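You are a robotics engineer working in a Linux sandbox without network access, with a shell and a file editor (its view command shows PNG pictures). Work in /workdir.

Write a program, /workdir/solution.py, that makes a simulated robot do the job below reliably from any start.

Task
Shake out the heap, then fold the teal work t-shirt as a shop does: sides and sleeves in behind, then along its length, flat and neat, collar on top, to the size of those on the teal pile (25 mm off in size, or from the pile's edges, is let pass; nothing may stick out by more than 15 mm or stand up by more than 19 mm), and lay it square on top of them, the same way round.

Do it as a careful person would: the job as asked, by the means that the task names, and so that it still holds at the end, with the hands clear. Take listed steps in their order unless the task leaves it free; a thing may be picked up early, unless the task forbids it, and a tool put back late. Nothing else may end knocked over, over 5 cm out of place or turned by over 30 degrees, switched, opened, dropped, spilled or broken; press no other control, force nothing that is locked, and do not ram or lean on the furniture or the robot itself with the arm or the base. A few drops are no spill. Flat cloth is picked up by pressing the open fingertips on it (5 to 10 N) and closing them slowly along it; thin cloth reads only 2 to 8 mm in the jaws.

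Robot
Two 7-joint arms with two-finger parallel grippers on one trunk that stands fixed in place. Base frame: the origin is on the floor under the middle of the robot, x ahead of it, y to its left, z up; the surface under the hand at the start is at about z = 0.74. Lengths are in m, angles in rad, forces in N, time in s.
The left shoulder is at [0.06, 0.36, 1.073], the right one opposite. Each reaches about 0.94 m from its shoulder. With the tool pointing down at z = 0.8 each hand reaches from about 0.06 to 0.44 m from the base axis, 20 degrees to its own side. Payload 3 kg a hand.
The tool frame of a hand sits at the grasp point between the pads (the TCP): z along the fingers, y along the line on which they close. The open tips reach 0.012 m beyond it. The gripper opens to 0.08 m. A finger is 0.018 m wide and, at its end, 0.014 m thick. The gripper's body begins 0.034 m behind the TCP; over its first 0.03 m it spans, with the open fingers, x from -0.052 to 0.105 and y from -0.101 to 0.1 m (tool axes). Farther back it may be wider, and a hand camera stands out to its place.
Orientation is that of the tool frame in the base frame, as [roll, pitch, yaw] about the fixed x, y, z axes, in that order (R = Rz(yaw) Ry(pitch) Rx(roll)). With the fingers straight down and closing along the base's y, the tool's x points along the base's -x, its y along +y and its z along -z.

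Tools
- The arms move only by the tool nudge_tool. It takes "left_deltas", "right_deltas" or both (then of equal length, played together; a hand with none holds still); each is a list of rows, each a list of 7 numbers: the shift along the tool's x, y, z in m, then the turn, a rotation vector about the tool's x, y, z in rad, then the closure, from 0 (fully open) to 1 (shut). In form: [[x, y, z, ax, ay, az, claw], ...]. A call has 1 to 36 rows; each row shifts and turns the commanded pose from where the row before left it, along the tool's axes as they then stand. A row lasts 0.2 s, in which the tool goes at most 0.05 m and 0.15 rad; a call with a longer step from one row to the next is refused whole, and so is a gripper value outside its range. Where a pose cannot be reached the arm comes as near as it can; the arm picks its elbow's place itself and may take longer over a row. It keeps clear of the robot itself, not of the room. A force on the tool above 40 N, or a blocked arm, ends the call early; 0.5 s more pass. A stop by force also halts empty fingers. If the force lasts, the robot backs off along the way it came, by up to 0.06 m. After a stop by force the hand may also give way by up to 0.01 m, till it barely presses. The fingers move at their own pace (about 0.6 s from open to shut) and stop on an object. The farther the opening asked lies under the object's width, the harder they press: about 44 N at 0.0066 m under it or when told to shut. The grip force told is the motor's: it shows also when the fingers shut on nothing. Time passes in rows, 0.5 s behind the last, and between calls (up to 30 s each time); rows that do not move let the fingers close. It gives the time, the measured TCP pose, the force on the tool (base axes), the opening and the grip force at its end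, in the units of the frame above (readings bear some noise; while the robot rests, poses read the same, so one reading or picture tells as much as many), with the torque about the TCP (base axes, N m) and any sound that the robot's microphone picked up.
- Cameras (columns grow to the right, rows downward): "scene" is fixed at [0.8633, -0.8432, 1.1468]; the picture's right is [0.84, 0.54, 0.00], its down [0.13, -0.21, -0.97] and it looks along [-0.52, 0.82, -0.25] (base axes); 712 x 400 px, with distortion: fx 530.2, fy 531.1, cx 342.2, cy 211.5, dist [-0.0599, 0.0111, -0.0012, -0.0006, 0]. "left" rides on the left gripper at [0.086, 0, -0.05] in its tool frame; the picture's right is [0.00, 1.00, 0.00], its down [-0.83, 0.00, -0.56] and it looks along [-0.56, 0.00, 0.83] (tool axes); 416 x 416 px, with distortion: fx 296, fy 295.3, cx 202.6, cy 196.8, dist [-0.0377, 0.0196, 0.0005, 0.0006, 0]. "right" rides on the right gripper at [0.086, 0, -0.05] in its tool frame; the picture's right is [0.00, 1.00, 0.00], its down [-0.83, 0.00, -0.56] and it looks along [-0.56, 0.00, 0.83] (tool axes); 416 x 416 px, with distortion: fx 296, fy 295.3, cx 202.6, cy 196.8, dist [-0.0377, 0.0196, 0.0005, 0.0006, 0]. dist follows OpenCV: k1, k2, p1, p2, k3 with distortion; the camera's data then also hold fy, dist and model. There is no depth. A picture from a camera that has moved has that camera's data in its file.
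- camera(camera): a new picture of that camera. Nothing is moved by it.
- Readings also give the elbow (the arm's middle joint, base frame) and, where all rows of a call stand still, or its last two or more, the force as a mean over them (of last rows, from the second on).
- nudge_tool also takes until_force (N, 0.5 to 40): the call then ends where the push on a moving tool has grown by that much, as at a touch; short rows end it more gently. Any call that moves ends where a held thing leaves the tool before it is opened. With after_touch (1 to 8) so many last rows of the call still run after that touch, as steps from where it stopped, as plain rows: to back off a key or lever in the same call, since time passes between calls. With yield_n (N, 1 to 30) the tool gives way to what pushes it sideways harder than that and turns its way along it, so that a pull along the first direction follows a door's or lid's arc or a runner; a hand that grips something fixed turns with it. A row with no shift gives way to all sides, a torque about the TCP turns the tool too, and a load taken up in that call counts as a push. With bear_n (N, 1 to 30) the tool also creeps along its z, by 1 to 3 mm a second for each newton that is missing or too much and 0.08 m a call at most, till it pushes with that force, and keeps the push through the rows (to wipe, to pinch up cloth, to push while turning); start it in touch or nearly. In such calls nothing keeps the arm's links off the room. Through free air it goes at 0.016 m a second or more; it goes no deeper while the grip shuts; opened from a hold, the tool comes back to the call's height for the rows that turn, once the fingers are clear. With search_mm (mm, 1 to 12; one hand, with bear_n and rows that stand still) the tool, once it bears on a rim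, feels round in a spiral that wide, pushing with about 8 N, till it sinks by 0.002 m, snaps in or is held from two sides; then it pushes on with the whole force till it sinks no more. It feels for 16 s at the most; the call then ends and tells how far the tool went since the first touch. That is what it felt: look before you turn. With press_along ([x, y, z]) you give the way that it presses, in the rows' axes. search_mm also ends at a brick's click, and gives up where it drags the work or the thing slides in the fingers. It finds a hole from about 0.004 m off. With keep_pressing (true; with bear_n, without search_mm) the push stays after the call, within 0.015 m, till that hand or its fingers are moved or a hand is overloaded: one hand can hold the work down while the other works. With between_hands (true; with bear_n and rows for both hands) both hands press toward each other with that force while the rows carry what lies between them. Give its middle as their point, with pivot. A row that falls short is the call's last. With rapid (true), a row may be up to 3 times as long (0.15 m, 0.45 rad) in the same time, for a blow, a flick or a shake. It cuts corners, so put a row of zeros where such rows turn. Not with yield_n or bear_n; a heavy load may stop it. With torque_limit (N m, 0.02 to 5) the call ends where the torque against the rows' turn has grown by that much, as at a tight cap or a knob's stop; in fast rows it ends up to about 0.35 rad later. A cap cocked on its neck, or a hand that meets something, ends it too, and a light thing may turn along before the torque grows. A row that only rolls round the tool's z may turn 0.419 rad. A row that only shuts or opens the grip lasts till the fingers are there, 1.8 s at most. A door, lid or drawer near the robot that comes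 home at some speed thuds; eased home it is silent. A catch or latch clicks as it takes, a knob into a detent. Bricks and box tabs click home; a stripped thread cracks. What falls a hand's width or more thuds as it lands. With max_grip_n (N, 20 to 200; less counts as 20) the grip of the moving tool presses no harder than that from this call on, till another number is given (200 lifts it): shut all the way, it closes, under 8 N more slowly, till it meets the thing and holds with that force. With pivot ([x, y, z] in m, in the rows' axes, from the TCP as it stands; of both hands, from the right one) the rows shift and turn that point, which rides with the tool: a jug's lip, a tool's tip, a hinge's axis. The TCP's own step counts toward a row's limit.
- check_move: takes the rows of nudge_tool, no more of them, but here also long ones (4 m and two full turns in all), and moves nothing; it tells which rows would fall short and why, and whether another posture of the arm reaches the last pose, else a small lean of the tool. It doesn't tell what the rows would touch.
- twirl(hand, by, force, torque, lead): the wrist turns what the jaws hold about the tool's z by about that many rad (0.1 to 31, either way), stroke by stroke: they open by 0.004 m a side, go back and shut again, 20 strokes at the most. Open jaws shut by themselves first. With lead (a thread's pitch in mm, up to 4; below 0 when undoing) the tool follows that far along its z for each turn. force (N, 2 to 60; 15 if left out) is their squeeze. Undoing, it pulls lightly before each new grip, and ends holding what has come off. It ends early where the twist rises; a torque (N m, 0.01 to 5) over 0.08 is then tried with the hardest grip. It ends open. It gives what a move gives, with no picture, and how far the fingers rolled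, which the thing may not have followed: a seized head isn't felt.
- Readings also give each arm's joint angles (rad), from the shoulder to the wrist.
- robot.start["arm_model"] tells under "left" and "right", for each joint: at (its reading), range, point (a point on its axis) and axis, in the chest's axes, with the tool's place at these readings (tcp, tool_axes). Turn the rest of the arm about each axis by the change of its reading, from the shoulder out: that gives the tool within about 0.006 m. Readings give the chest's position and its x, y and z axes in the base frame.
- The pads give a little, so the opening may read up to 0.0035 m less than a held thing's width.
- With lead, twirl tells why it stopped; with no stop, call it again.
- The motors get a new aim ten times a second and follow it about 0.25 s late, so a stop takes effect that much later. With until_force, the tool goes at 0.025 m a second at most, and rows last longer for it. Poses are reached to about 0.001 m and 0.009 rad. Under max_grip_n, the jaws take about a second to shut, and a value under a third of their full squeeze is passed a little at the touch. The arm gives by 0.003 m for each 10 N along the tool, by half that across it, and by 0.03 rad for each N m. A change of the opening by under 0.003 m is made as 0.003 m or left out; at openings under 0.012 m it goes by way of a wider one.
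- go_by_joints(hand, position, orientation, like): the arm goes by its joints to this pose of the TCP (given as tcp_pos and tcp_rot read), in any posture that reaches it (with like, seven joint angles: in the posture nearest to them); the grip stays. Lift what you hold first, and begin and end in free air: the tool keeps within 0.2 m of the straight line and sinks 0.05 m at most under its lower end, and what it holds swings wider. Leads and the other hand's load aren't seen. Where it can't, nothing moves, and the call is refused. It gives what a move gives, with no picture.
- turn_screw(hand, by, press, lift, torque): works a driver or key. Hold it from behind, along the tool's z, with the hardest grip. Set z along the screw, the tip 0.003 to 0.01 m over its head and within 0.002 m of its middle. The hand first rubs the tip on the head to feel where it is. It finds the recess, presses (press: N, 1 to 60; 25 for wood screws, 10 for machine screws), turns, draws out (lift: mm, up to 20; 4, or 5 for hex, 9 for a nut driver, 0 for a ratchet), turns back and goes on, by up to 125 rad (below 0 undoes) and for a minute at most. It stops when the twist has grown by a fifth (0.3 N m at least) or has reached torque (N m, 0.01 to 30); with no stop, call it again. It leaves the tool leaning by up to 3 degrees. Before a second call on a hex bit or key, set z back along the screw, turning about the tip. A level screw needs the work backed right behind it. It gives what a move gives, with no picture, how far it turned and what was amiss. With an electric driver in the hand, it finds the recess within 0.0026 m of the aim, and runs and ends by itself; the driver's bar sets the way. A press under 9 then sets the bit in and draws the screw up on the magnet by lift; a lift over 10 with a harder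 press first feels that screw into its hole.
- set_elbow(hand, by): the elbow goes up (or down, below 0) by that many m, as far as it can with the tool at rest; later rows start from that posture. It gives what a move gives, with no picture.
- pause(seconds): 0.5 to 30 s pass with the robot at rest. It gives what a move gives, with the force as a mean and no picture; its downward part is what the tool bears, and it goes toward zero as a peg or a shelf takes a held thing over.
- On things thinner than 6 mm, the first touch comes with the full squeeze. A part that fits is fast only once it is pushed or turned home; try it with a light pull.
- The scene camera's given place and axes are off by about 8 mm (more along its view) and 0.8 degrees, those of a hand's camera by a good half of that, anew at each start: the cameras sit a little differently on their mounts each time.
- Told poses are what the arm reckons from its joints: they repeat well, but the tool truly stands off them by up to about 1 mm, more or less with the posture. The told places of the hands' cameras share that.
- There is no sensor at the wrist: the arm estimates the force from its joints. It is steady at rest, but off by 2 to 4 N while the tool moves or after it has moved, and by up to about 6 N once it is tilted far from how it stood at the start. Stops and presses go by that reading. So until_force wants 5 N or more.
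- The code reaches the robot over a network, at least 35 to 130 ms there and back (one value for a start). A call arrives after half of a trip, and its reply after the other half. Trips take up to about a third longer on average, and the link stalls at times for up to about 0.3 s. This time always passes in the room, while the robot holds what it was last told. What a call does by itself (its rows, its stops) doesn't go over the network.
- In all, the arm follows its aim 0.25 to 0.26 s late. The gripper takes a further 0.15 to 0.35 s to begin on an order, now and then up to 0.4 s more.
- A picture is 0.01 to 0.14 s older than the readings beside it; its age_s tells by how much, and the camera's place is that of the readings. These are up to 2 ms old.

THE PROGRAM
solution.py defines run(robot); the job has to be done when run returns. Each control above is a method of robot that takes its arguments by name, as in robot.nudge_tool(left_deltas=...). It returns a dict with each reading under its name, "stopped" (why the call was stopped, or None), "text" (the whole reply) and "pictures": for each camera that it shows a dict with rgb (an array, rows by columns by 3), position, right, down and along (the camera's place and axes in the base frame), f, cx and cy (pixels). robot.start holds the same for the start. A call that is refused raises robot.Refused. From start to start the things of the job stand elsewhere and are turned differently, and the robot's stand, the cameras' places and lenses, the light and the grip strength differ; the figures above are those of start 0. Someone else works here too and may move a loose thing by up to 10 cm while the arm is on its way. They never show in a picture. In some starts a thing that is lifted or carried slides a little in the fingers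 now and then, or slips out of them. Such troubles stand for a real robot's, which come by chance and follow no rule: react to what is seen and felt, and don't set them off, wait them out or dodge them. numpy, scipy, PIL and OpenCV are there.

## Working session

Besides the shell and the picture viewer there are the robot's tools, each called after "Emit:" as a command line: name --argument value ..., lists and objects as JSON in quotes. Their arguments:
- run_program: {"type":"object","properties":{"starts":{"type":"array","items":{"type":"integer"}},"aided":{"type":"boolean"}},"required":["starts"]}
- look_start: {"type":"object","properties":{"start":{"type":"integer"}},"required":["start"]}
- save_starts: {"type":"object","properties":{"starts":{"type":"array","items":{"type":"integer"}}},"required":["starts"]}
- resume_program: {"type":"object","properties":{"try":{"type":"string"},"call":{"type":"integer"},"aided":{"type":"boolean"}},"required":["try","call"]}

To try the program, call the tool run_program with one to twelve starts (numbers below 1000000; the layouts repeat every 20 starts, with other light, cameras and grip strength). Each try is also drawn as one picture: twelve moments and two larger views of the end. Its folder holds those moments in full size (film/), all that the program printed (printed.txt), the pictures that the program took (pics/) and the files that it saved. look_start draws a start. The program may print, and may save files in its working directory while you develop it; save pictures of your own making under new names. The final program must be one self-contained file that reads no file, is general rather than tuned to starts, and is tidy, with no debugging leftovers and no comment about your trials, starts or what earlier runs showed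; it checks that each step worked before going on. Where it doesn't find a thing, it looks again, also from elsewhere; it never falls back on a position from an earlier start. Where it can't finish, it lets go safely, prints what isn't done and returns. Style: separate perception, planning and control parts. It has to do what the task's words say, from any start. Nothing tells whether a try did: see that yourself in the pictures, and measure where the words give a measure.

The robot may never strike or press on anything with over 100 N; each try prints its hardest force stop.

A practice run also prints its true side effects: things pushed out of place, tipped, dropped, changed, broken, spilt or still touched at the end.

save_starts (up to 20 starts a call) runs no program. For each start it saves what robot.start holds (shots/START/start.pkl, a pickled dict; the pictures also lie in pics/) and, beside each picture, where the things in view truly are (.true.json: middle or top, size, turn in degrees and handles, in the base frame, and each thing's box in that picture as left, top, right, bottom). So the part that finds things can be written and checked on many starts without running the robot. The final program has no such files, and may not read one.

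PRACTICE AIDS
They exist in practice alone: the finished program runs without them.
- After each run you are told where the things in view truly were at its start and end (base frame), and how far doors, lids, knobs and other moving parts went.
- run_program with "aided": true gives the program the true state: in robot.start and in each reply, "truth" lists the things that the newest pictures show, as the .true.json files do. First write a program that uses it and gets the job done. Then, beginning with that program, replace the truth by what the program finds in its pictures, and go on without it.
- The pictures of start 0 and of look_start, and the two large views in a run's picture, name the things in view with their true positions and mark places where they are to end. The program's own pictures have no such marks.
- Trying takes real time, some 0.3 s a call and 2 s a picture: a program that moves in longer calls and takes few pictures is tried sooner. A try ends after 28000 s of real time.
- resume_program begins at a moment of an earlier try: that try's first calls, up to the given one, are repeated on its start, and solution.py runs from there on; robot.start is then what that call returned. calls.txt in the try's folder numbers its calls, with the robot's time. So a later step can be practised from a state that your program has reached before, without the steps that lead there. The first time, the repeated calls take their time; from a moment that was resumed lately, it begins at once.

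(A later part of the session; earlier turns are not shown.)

View /workdir/dev/m0.png

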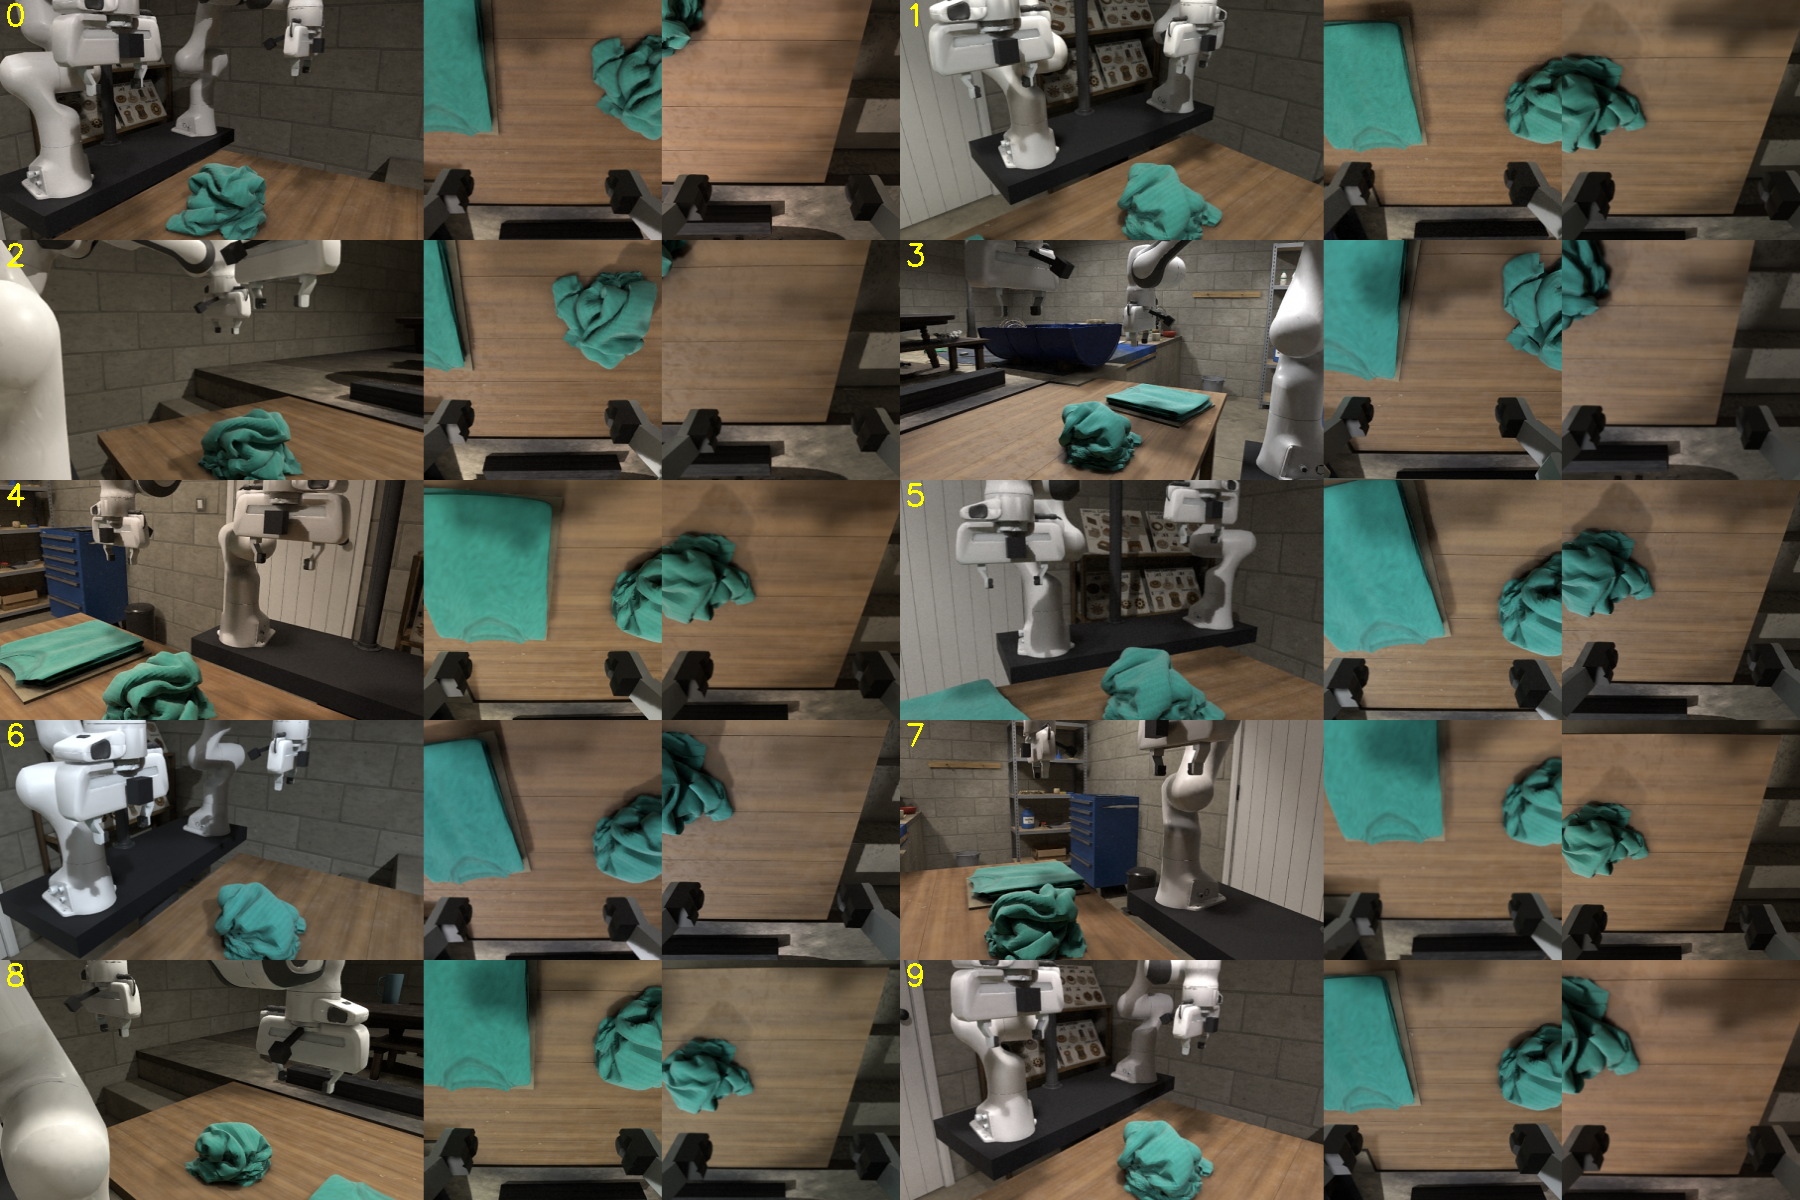

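View /workdir/dev/m1.png

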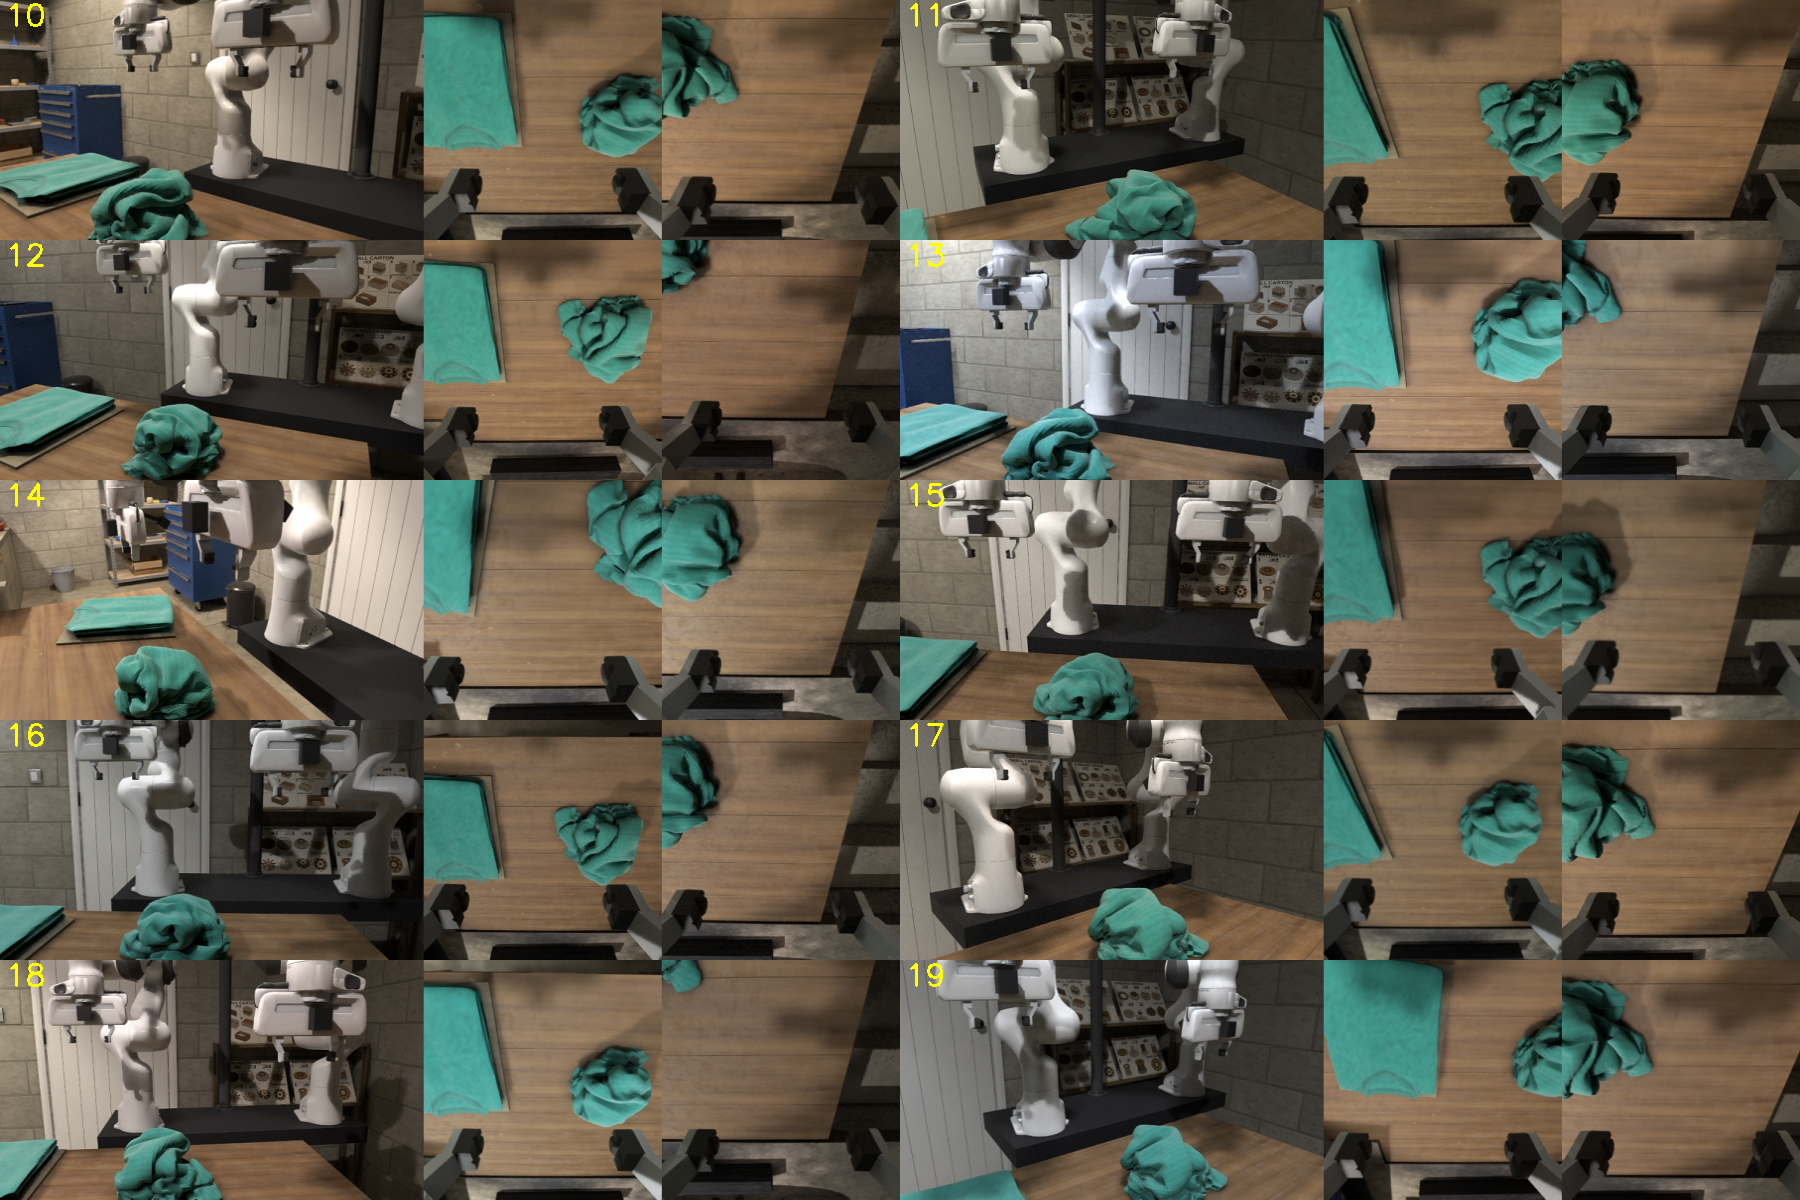

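```bash
cd /workdir; cat > dev/base.py <<'E'
import time, pickle
import numpy as np, cv2
from scipy.spatial.transform import Rotation as Rot, Slerp

TABLE=0.74
def Rz(a): return Rot.from_rotvec([0,0,a]).as_matrix()
def Ry(a): return Rot.from_rotvec([0,a,0]).as_matrix()
def Rx(a): return Rot.from_rotvec([a,0,0]).as_matrix()
DOWN=np.diag([-1.,1,-1])
rad=np.radians
def A(*v): return np.array(v,float)
class Bot:
    def __init__(s,robot):
        s.r=robot; s.last=robot.start; s.n=0
        s.claw={h:(1.0 if s.last[h+'_gripper_width']<0.02 else round(1-s.last[h+'_gripper_width']/0.08,2)) for h in('left','right')}
        for h in s.claw: s.claw[h]=float(np.clip(s.claw[h],0,1))
    def pos(s,h): return np.array(s.last[h+'_tcp_pos'],float)
    def rot(s,h): return Rot.from_euler('xyz',s.last[h+'_tcp_rot']).as_matrix()
    def note(s,rep,tag=''):
        s.last={**s.last,**rep}
        L=s.last
        print(tag,'t=%.1f'%L['clock'],'stop=',rep.get('stopped'),*[f"\n    {h} p={L[h+'_tcp_pos']} F={L[h+'_contact_force']} w={L[h+'_gripper_width']} q={L[h+'_joint angles']}" for h in('left','right')])
        return rep
    def play(s,paths,tag='',**kw):
        n=max(len(p) for p in paths.values())
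        for i in range(0,n,36):
            a={}
            for h,path in paths.items():
                path=list(path)+[path[-1]]*(n-len(path))
                p,R=s.pos(h),s.rot(h); rows=[]
                lim=3 if kw.get('rapid') else 1
                for q,Q,c in path[i:i+36]:
                    d=R.T@(q-p); w=Rot.from_matrix(R.T@Q).as_rotvec()
                    d*=min(1,0.0499*lim/max(np.linalg.norm(d),1e-9)); w*=min(1,0.1499*lim/max(np.linalg.norm(w),1e-9))
                    rows.append([*map(float,d),*map(float,w),float(c)])
                    p=p+R@d; R=R@Rot.from_rotvec(w).as_matrix()
                    s.claw[h]=c
                a[h+'_deltas']=rows
            rep=s.note(s.r.nudge_tool(**a,**kw),tag)
            if rep.get('stopped'): print(rep['text']); break
        return rep
    def route(s,ways,step=0.045,turn=0.14):
        # ways: hand -> list of (p,R[,claw]); all hands have same number of waypoints
        cur={h:(s.pos(h),s.rot(h),s.claw[h]) for h in ways}
        out={h:[] for h in ways}
        for k in range(len(next(iter(ways.values())))):
            tg={}
            n=1
            for h in ways:
                w=ways[h][k]; p,R,c=cur[h]
                tg[h]=(p if w[0] is None else np.array(w[0],float),R if len(w)<2 or w[1] is None else w[1],c if len(w)<3 else w[2])
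                n=max(n,int(np.ceil(np.linalg.norm(tg[h][0]-p)/step)),int(np.ceil(Rot.from_matrix(R.T@tg[h][1]).magnitude()/turn)))
            for h in ways:
                p,R,c=cur[h]; q,Q,d=tg[h]; w=Rot.from_matrix(R.T@Q).as_rotvec()
                for i in range(1,n+1):
                    t=i/n; out[h].append((p+(q-p)*t,R@Rot.from_rotvec(w*t).as_matrix(),c+(d-c)*t))
            cur=tg
        return out
    def go(s,tag='',step=0.045,turn=0.14,opts={},**ways):
        ways={h:(w if isinstance(w,list) else [w]) for h,w in ways.items()}
        return s.play(s.route(ways,step,turn),tag,**opts)
    def grip(s,hs,c,n=1,**kw):
        if isinstance(hs,str): hs=[hs]
        a={}
        for h in hs:
            c0=s.claw[h]; a[h+'_deltas']=[[0,0,0,0,0,0,c0+(c-c0)*(i+1)/n] for i in range(n)]; s.claw[h]=c
        return s.note(s.r.nudge_tool(**a,**kw),'grip')
    def shot(s,cam,name=None):
        rep=s.r.camera(camera=cam); s.last={**s.last,**rep}
        pic=rep['pictures'][cam]; s.n+=1
        if name: pickle.dump({'pic':pic,'truth':rep.get('truth')},open(name+'.pkl','wb'))
        return pic
    def truth(s,name='teal work t-shirt'):
        for t in s.last.get('truth',[]):
            if t['name']==name: return t
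E
cat > dev/e1.py <<'E'
def run(robot):
    b=Bot(robot); t0=time.time()
    print(dir(robot))
    print(robot.start.get('truth'))
    rep=b.go('up',left=(A(.35,0.0,1.40),Ry(rad(15))@DOWN),right=(A(.35,-.6,1.40),Ry(rad(15))@DOWN))
    print(rep['text'],rep.keys(),time.time()-t0)
    b.shot('left','a');b.shot('right','b')
    print(time.time()-t0)
    b.go('over',right=[(A(.52,-.25,1.0),DOWN),(A(.52,-.25,.81),DOWN)])
    b.grip('right',1,4)
    print(time.time()-t0)
    b.go('lift',right=(A(.45,-.25,1.45),DOWN))
    print(time.time()-t0)
    b.shot('scene','c');b.shot('left','d')
    print(b.last.get('truth'))
E
cat dev/base.py dev/e1.py > solution.py
```

```text
(no output)
```

Emit:
run_program --starts '[0]' --aided true

```text
start 0: the program ran to its end; ended at 20 s after 8 calls; force stops 0; side effects: work tee is still touched; picture: runs/003_start0/film.png
truly, at the start (base frame, m): teal work t-shirt middle [0.519, -0.235, 0.781], its own corners (two of the hem, then the upper outer ends) [[0.424, -0.248, 0.749], [0.527, -0.213, 0.741], [0.433, -0.342, 0.748], [0.444, -0.171, 0.741]], the middle of its top edge [0.625, -0.269, 0.744], 12% lying open; folded teal t-shirt middle [0.501, -0.737, 0.778], turned -94.0 degrees; folded teal t-shirt middle [0.506, -0.751, 0.758], turned -97.0 degrees; laundry board middle [0.501, -0.743, 0.744], turned -95.0 degrees
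truly, at the end (base frame, m): teal work t-shirt middle [0.444, -0.237, 1.304], its own corners (two of the hem, then the upper outer ends) [[0.329, -0.3, 1.256], [0.446, -0.259, 1.326], [0.471, -0.29, 1.128], [0.356, -0.203, 1.111]], the middle of its top edge [0.459, -0.202, 1.127], 10% lying open
 -3.141]
left_contact_force: [2.5, 0.8, -2.1]
left_wrist_torque: [-0.1, 0.25, 0.03]
left_gripper_width: 0.0801
left_grip_force: 0.1
left_joint angles: [0.571, 0.021, 0.223, 1.147, 0.213, 2.143, 0.897]
left_elbow: [0.123, 0.2981, 1.3866]
right_tcp_pos: [0.3498, -0.5997, 1.4002]
right_tcp_rot: [3.141, -0.253, -3.14]
right_contact_force: [0.3, 0.3, -0.5]
right_wrist_torque: [0.15, 0.17, 0.08]
right_gripper_width: 0.0801
right_grip_force: 0.0
right_joint angles: [-0.368, -0.246, -0.173, 1.431, -0.204, 2.162, -0.628]
right_elbow: [0.0571, -0.374, 1.3988]
left joints allow a turn about the tool's z of: [4.538, -1.047]
right joints allow a turn about the tool's z of: [2.793, -3.142]
chest position: [-0.0, -0.0001, 1.073]
chest axes: [[1.0, 0.0001, -0.0001], [-0.0001, 1.0, 0.0], [0.0001, 0.0, 1.0]] dict_keys(['stopped', 'text', 'clock', 'left_tcp_pos', 'left_tcp_rot', 'left_contact_force', 'left_wrist_torque', 'left_gripper_width', 'left_grip_force', 'left_joint angles', 'left_elbow', 'right_tcp_pos', 'right_tcp_rot', 'right_contact_force', 'right_wrist_torque', 'right_gripper_width', 'right_grip_force', 'right_joint angles', 'right_elbow', "left joints allow a turn about the tool's z of", "right joints allow a turn about the tool's z of", 'chest position', 'chest axes', 'truth', 'pictures']) 1.1921579837799072
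2.154465675354004
over t=7.3 stop= None 
    left p=[0.3498, 0.0003, 1.3999] F=[1.3, 2.0, 0.6] w=0.0801 q=[0.571, 0.026, 0.223, 1.14, 0.215, 2.15, 0.897] 
    right p=[0.5162, -0.2498, 0.8082] F=[-1.0, 0.1, 1.7] w=0.0801 q=[-0.073, 0.323, 0.271, 2.478, -0.229, 0.372, 0.398]
grip t=16.1 stop= None 
    left p=[0.3496, 0.0002, 1.3999] F=[1.5, 2.4, 1.4] w=0.0801 q=[0.571, 0.026, 0.223, 1.14, 0.215, 2.15, 0.897] 
    right p=[0.5164, -0.2502, 0.8082] F=[-1.3, -0.2, 1.3] w=0.0107 q=[-0.07, 0.323, 0.267, 2.48, -0.23, 0.365, 0.401]
59.75935506820679
lift t=19.9 stop= None 
    left p=[0.3498, 0.0002, 1.3998] F=[1.1, -1.1, 0.5] w=0.0801 q=[0.571, 0.026, 0.223, 1.14, 0.215, 2.15, 0.897] 
    right p=[0.4498, -0.2505, 1.4499] F=[-2.1, -0.4, -2.0] w=0.0105 q=[-0.124, -0.201, 0.309, 1.253, 0.07, 2.082, 0.213]
87.35049438476562
[{'name': 'teal work t-shirt', 'centre': [0.444, -0.237, 1.304], 'corners': [[0.542, -0.21, 1.4], [0.413, -0.137, 1.13], [0.334, -0.319, 1.274], [0.533, -0.307, 1.144]], 'top_z': 1.484, 'own_corners': [[0.33, -0.301, 1.256], [0.445, -0.258, 1.326], [0.471, -0.29, 1.128], [0.355, -0.202, 1.111]], 'lies_open': 0.1, 'neck': [0.458, -0.202, 1.127]}]
```

View /workdir/runs/003_start0/film.png

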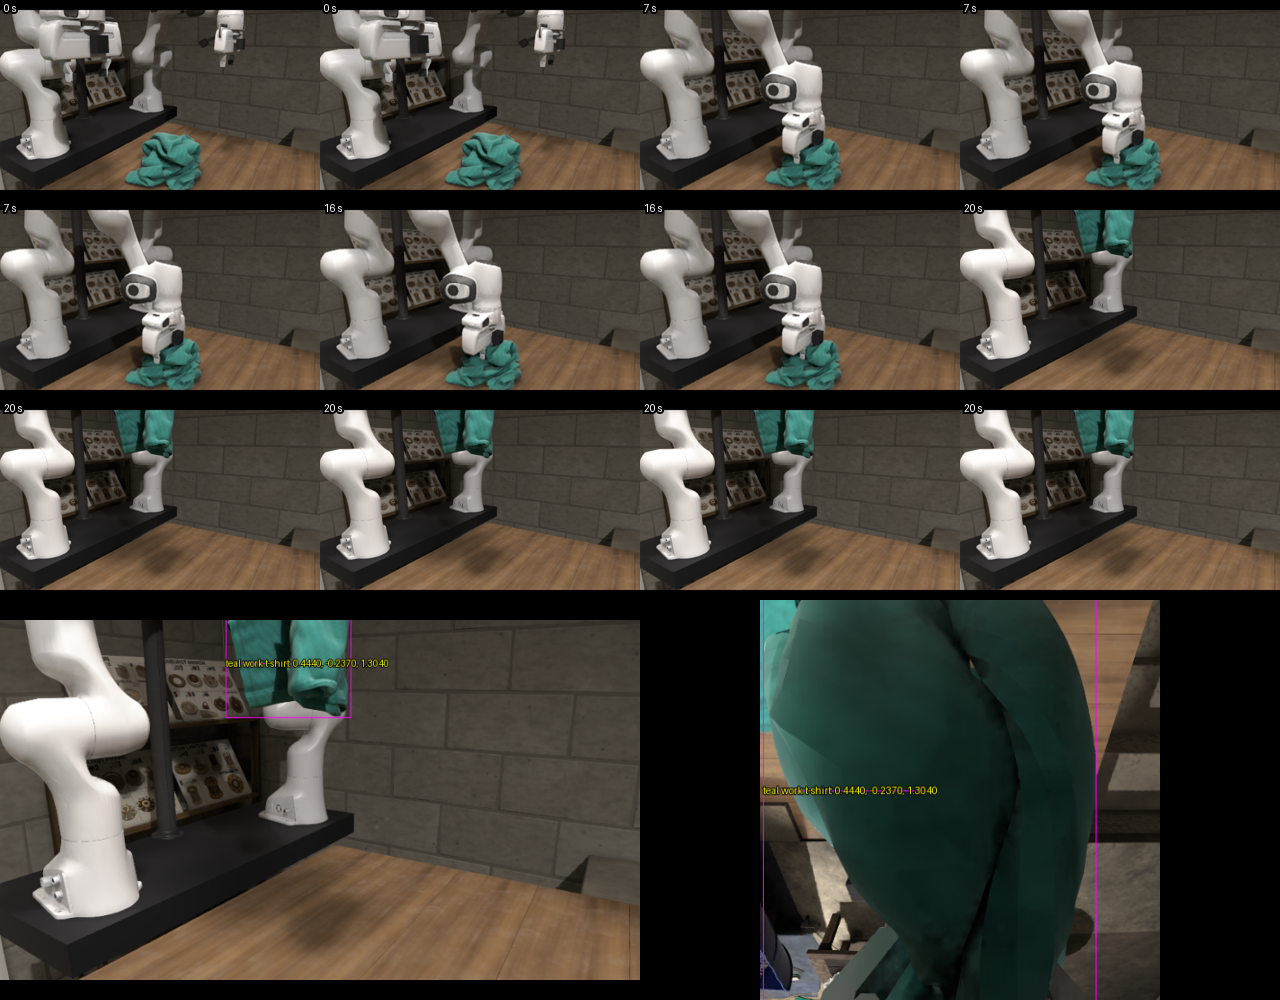

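```bash
cd /workdir/runs/003_start0; ls -R; cat calls.txt | cut -c1-200; head -c 1500 printed.txt
```

```text
.:
a.pkl
b.pkl
c.pkl
calls.txt
d.pkl
film
film.png
pics
printed.txt
solution.py

./film:
00_0s.png
01_0s.png
02_7s.png
03_7s.png
04_7s.png
05_16s.png
06_16s.png
07_20s.png
08_20s.png
09_20s.png
10_20s.png
11_20s.png

./pics:
000_left.json
000_left.png
000_right.json
000_right.png
000_scene.json
000_scene.png
002_left.json
002_left.png
003_right.json
003_right.png
009_scene.json
009_scene.png
010_left.json
010_left.png
1 2.6 s nudge_tool
2 2.8 s camera
3 2.9 s camera
4 7.3 s nudge_tool
5 16.1 s nudge_tool
6 19.9 s nudge_tool
7 20.1 s camera
8 20.2 s camera
['Refused', '__class__', '__delattr__', '__dict__', '__dir__', '__doc__', '__eq__', '__firstlineno__', '__format__', '__ge__', '__getattr__', '__getattribute__', '__getstate__', '__gt__', '__hash__', '__init__', '__init_subclass__', '__le__', '__lt__', '__module__', '__ne__', '__new__', '__reduce__', '__reduce_ex__', '__repr__', '__setattr__', '__sizeof__', '__static_attributes__', '__str__', '__subclasshook__', '__weakref__', '_answer', '_n', 'start']
[{'name': 'teal work t-shirt', 'centre': [0.519, -0.235, 0.781], 'corners': [[0.622, -0.306, 0.749], [0.584, -0.15, 0.798], [0.419, -0.171, 0.748], [0.443, -0.364, 0.749]], 'top_z': 0.871, 'own_corners': [[0.424, -0.248, 0.749], [0.527, -0.213, 0.741], [0.433, -0.342, 0.748], [0.444, -0.171, 0.741]], 'lies_open': 0.12, 'neck': [0.625, -0.269, 0.744]}, {'name': 'folded teal t-shirt', 'centre': [0.501, -0.737, 0.778], 'size': [0.286, 0.372, 0.02], 'yaw': -94.0, 'tilt': 0, 'foot_top_z': [0.769, 0.788]}, {'name': 'folded teal t-shirt', 'centre': [0.506, -0.751, 0.758], 'size': [0.286, 0.372, 0.02], 'yaw': -97.0, 'tilt': 0, 'foot_top_z': [0.745, 0.771]}, {'name': 'laundry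 board', 'centre': [0.501, -0.743, 0.744], 'size': [0.31, 0.37, 0.009], 'yaw': -95.0, 'tilt': 0, 'foot_top_z': [0.74, 0.749]}]
up t=2.6 stop= None 
    left p=[0.3495, 0.0003, 1.3997] F=[2.5, 0.8, -2.1] w=0.0801 q=[0.571, 0.021, 0.223, 1.147, 0.213, 2.143, 0.897] 
    right p=[0.3498, -0.5997, 1.4002] F=[0.3, 0.3, -0.5] w=0.0801 q=[-0.368, -0.246, -0.173, 1.431, -0.
```

```bash
cd /workdir/runs/003_start0; which gcc cc g++ clang tcc rustc go as ld make; python3 -c "
import pkgutil; print([m.name for m in pkgutil.iter_modules() if 'site-packages' in str(m.module_finder)])"; lscpu | head -20; python3 -c "
import cv2,numpy as np
ims=[cv2.resize(cv2.imread(f'pics/{n}.png'),None,fx=1.5,fy=1.5,interpolation=cv2.INTER_CUBIC) for n in ('002_left','003_right','010_left')]
cv2.imwrite('/workdir/dev/v.png',np.hstack(ims))"
```

```text
['OpenGL', 'PIL', 'absl', 'etils', 'fsspec', 'glfw', 'importlib_resources', 'mujoco', 'numpy', 'scipy', 'typing_extensions', 'zipp']which: no gcc in (/usr/local/sbin:/usr/local/bin:/usr/sbin:/usr/bin:/sbin:/bin)
which: no cc in (/usr/local/sbin:/usr/local/bin:/usr/sbin:/usr/bin:/sbin:/bin)
which: no g++ in (/usr/local/sbin:/usr/local/bin:/usr/sbin:/usr/bin:/sbin:/bin)
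which: no clang in (/usr/local/sbin:/usr/local/bin:/usr/sbin:/usr/bin:/sbin:/bin)
which: no tcc in (/usr/local/sbin:/usr/local/bin:/usr/sbin:/usr/bin:/sbin:/bin)
which: no rustc in (/usr/local/sbin:/usr/local/bin:/usr/sbin:/usr/bin:/sbin:/bin)
which: no go in (/usr/local/sbin:/usr/local/bin:/usr/sbin:/usr/bin:/sbin:/bin)
which: no as in (/usr/local/sbin:/usr/local/bin:/usr/sbin:/usr/bin:/sbin:/bin)
which: no ld in (/usr/local/sbin:/usr/local/bin:/usr/sbin:/usr/bin:/sbin:/bin)
which: no make in (/usr/local/sbin:/usr/local/bin:/usr/sbin:/usr/bin:/sbin:/bin)
bash: lscpu: command not found
```

View /workdir/dev/v.png

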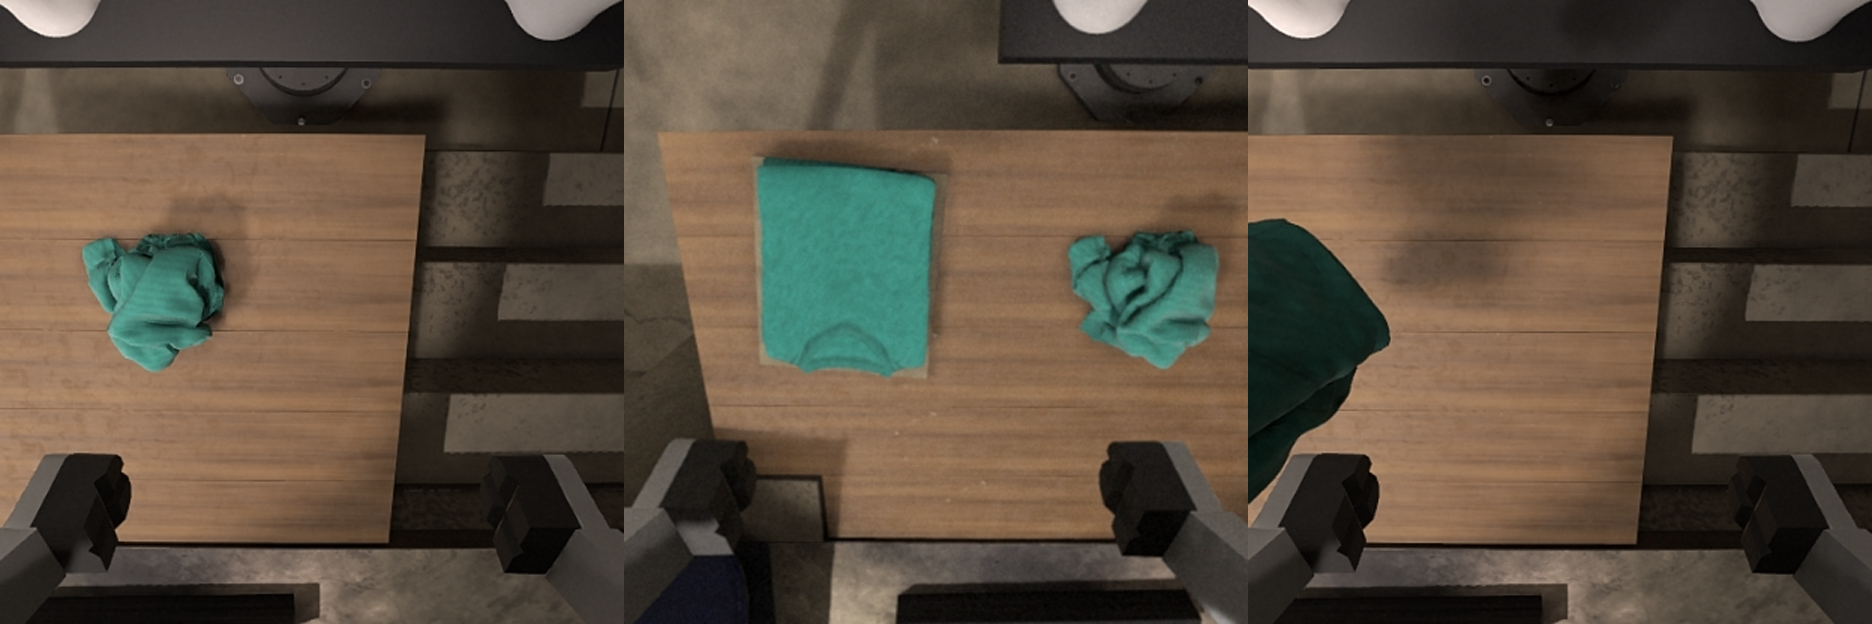

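View /workdir/dev/v.png

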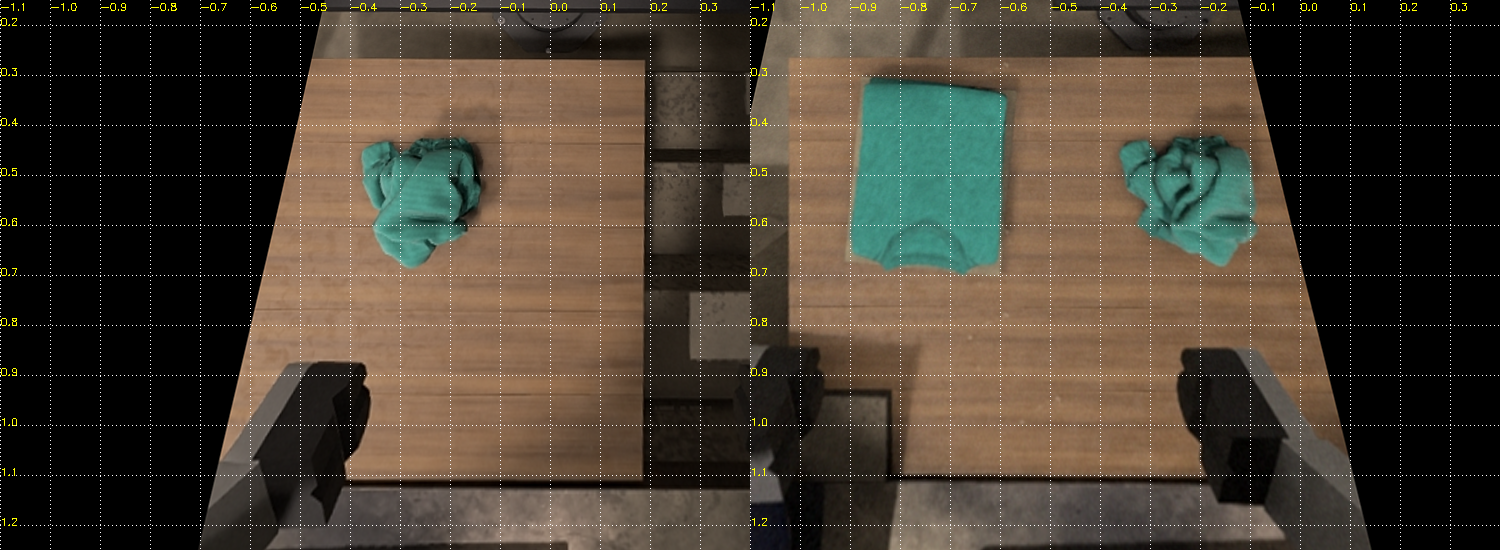

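```bash
cd /workdir; cat > dev/base.py <<'E'
import time, pickle
import numpy as np, cv2
from scipy.spatial.transform import Rotation as Rot

TABLE=0.74
HANDS=('left','right')
SHOULDER={'left':np.array([.06,.36,1.073]),'right':np.array([.06,-.36,1.073])}
SIDE={'left':1,'right':-1}
OTHER={'left':'right','right':'left'}
DOWN=np.diag([-1.,1,-1])
rad=np.radians
def A(*v): return np.array(v,float)
def unit(v): v=np.asarray(v,float); return v/max(np.linalg.norm(v),1e-9)
def heading(a): return A(np.cos(a),np.sin(a))
def angle(v): return np.arctan2(v[1],v[0])
def wrap(a): return (a+np.pi)%(2*np.pi)-np.pi
def azimuth(h,p): return angle(np.asarray(p)[:2]-SHOULDER[h][:2])
def frame(yaw,lean): return (Rot.from_rotvec([lean[1],-lean[0],0])*Rot.from_rotvec([0,0,yaw])).as_matrix()@DOWN
def mid_yaw(h,p): return azimuth(h,p)-SIDE[h]*np.pi/4
def pose(h,p,yaw=None,lean=0.,claw=None):
    """[x,y,z,yaw,lean_x,lean_y,claw]; scalar lean = outward"""
    az=azimuth(h,p)
    if yaw is None: yaw=az
    if np.isscalar(lean): lean=lean*heading(az)
    m=mid_yaw(h,p)
    return A(*p,m+wrap(yaw-m),*lean,np.nan if claw is None else claw)
def camera_pose(h,eye,target,yaw=None,claw=0.):
    eye=np.asarray(eye,float); d=unit(np.asarray(target)-eye)
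    if yaw is None: yaw=angle(d)
    from scipy.optimize import least_squares
    lean=least_squares(lambda l:frame(yaw,l)@A(-.561,0,.828)-d,[0,0]).x
    return pose(h,eye-frame(yaw,lean)@A(.086,0,-.05),yaw,lean,claw)
class Bot:
    def __init__(s,robot):
        s.r=robot; s.last=dict(robot.start); s.n=0; s.t0=time.time()
        s.claw={h:(1.0 if s.last[h+'_gripper_width']<0.02 else float(np.clip(round(1-s.last[h+'_gripper_width']/0.08,2),0,1))) for h in HANDS}
    def pos(s,h): return np.array(s.last[h+'_tcp_pos'],float)
    def rot(s,h): return Rot.from_euler('xyz',s.last[h+'_tcp_rot']).as_matrix()
    def width(s,h): return s.last[h+'_gripper_width']
    def state(s,h):
        R=s.rot(h); z=R[:,2]; lean=unit(z[:2])*np.arccos(np.clip(-z[2],-1,1))
        Y=frame(0,lean); yaw=np.arctan2(-R[:,0]@Y[:,1],R[:,0]@Y[:,0])
        q=s.last[h+'_joint angles']; guess=azimuth(h,s.pos(h))+SIDE[h]*q[6]
        return A(*s.pos(h),guess+wrap(yaw-guess),*lean,s.claw[h])
    def note(s,rep,tag=''):
        s.last={**s.last,**rep}; s.n+=1
        L=s.last
        print(f'#{s.n}',tag,'t=%.1f real=%.0f'%(L['clock'],time.time()-s.t0),rep.get('stopped') or '',*[f"\n    {h[0]} p={L[h+'_tcp_pos']} F={L[h+'_contact_force']} w={L[h+'_gripper_width']} q={np.round(L[h+'_joint angles'],1).tolist()}" for h in HANDS])
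        return rep
    def play(s,paths,tag='',**kw):
        n=max(len(p) for p in paths.values()); lim=3 if kw.get('rapid') else 1
        for i in range(0,n,36):
            a={}
            for h,path in paths.items():
                path=list(path)+[path[-1]]*(n-len(path))
                p,R=s.pos(h),s.rot(h); rows=[]
                for w in path[i:i+36]:
                    d=R.T@(w[:3]-p); t=Rot.from_matrix(R.T@frame(w[3],w[4:6])).as_rotvec()
                    d*=min(1,0.0499*lim/max(np.linalg.norm(d),1e-9)); t*=min(1,0.1499*lim/max(np.linalg.norm(t),1e-9))
                    rows.append([*map(float,d),*map(float,t),float(np.clip(w[6],0,1))])
                    p=p+R@d; R=R@Rot.from_rotvec(t).as_matrix()
                    s.claw[h]=w[6]
                a[h+'_deltas']=rows
            rep=s.note(s.r.nudge_tool(**a,**kw),tag)
            if rep.get('stopped'): print(rep['text'][:400]); break
        for h,path in paths.items():
            e=np.linalg.norm(s.pos(h)-path[-1][:3])
            if e>.006 and 'bear_n' not in kw: print('    SHORT',h,round(e,3),rep['text'][:300] if not rep['text'].startswith('clock') else '')
        return rep
    def route(s,ways,step=0.048,turn=0.145,start=None):
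        cur=start or {h:s.state(h) for h in ways}
        out={h:[] for h in ways}
        for k in range(max(len(w) for w in ways.values())):
            tg={}; n=1
            for h in ways:
                w=ways[h][min(k,len(ways[h])-1)]; tg[h]=np.where(np.isnan(w),cur[h],w); d=tg[h]-cur[h]
                n=max(n,int(np.ceil(np.linalg.norm(d[:3])/step)),int(np.ceil(np.linalg.norm(d[3:6])/turn)))
            for h in ways:
                out[h]+=[cur[h]+(tg[h]-cur[h])*i/n for i in range(1,n+1)]
            cur=tg
        return out
    def go(s,tag='',step=0.048,turn=0.145,opts={},**ways):
        ways={h:(w if isinstance(w,list) else [w]) for h,w in ways.items()}
        return s.play(s.route(ways,step,turn),tag,**opts)
    def shot(s,cam):
        rep=s.r.camera(camera=cam); s.last={**s.last,**rep}; s.n+=1
        return rep['pictures'][cam]
    def truth(s,name='teal work t-shirt'):
        for t in s.last.get('truth',[]):
            if t['name']==name: return t
def shifted(w,dx=0,dy=0,dz=0,claw=None):
    w=w+A(dx,dy,dz,0,0,0,0)
    if claw is not None: w[6]=claw
    return w
def teal(rgb):
    f=cv2.GaussianBlur(rgb.astype(np.float32),(0,0),.7); r,g,b=f[...,0],f[...,1],f[...,2]
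    return (g-r>.16*(g+r)+2)&(g>.85*b)
E
cat > dev/e2.py <<'E'
def pinch(b,h,w,opening=.05):
    c0=1-opening/.08
    b.go('to pinch',**{h:[shifted(w,dz=.06,claw=c0),shifted(w,dz=.008,claw=c0)]})
    rows=[[0,0,0,0,0,0,c0]]*4+[[0,0,.0002,0,0,0,c0+(1-c0)*(i+1)/6] for i in range(6)]+[[0,0,.0002,0,0,0,1]]*2
    rep=b.note(b.r.nudge_tool(**{h+'_deltas':rows},bear_n=7),'pinch'); b.claw[h]=1
    print(rep['text'][:300])
def hang(b,h,xy,z):
    o=OTHER[h]; p=A(*xy,z)
    eye=A(.38,SIDE[o]*.62+xy[1],1.2)
    b.go('lift',**{h:shifted(b.state(h),dz=.15),o:shifted(b.state(o),dz=0)})
    b.go('hang',**{h:pose(h,p,lean=rad(70)),o:camera_pose(o,eye,A(*xy,1.15))})
    b.shot(o)
    w=b.state(h)
    b.play({h:[shifted(w,dz=d) for d in (-.14,-.14,0,0,-.14,-.14,0,0,0,0)]},'shake',rapid=True)
    pic=b.shot(o); print(b.truth())
    m=teal(pic['rgb']); n,lab,st,_=cv2.connectedComponentsWithStats(m.astype(np.uint8))
    u=project(pic,p-A(0,0,.2)).astype(int); k=lab[u[1],u[0]] or 1+np.argmax(st[1:,4])
    v,u=np.nonzero(lab==k); d=rays(pic,np.c_[u,v]); e=pic['position']
    nrm=unit(A(*(p-e)[:2],0)); P=e+d*(((p-e)@nrm)/(d@nrm))[:,None]
    L=z-P[:,2].min(); print('length',L)
    return L
def lay_tip(b,h,L,tip,d):
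    o=OTHER[h]; z=TABLE+L
    b.go('lay',**{h:[pose(h,A(*tip,z),lean=rad(60)),pose(h,A(*(tip+d*.3),z-.2),lean=rad(45))],o:[b.state(o),camera_pose(o,A(*(tip-d*.12),1.2),A(*(tip+d*.05),TABLE),yaw=angle(d))]})
    pic=b.shot(o); print(b.truth())
    im=ortho(pic); m=teal(im); m[:,:int((1.1-.45)/.002)]=0
    n,lab,st,_=cv2.connectedComponentsWithStats(m.astype(np.uint8)); k=1+np.argmax(st[1:,4])
    r,c=np.nonzero(lab==k); P=np.c_[.15+r*.002,-1.1+c*.002]; s=P@d
    T=P[s<s.min()+.005].mean(0); inn=unit(P[np.linalg.norm(P-T,axis=1)<.06].mean(0)-T)
    print('tip',T,inn)
    return T,inn
def run(robot):
    b=Bot(robot)
    b.shot('left'); t=b.truth(); c=A(*t['centre'])
    b.go('over',right=[pose('right',A(c[0],c[1],.95),claw=.3),pose('right',A(c[0],c[1],.825))],left=pose('left',A(.4,.25,1.15)))
    w=b.state('right')
    b.play({'right':[shifted(w,dz=-.001*i,claw=1) for i in range(1,6)]},'close')
    L=hang(b,'right',A(.5,-.15),1.55)
    T,inn=lay_tip(b,'right',L,A(.52,.0),A(0,-1))
    pinch(b,'left',pose('left',A(*(T+inn*.02),TABLE+.012),yaw=angle(inn)))
    b.shot('left')
    b.go('swap',left=shifted(b.state('left'),dz=.1),right=shifted(b.state('right'),dz=.05,claw=0))
    b.shot('left');b.shot('right')
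    L=hang(b,'left',A(.5,-.05),1.68)
E
cat dev/base.py dev/cam.py dev/e2.py > solution.py
```

```text
(no output)
```

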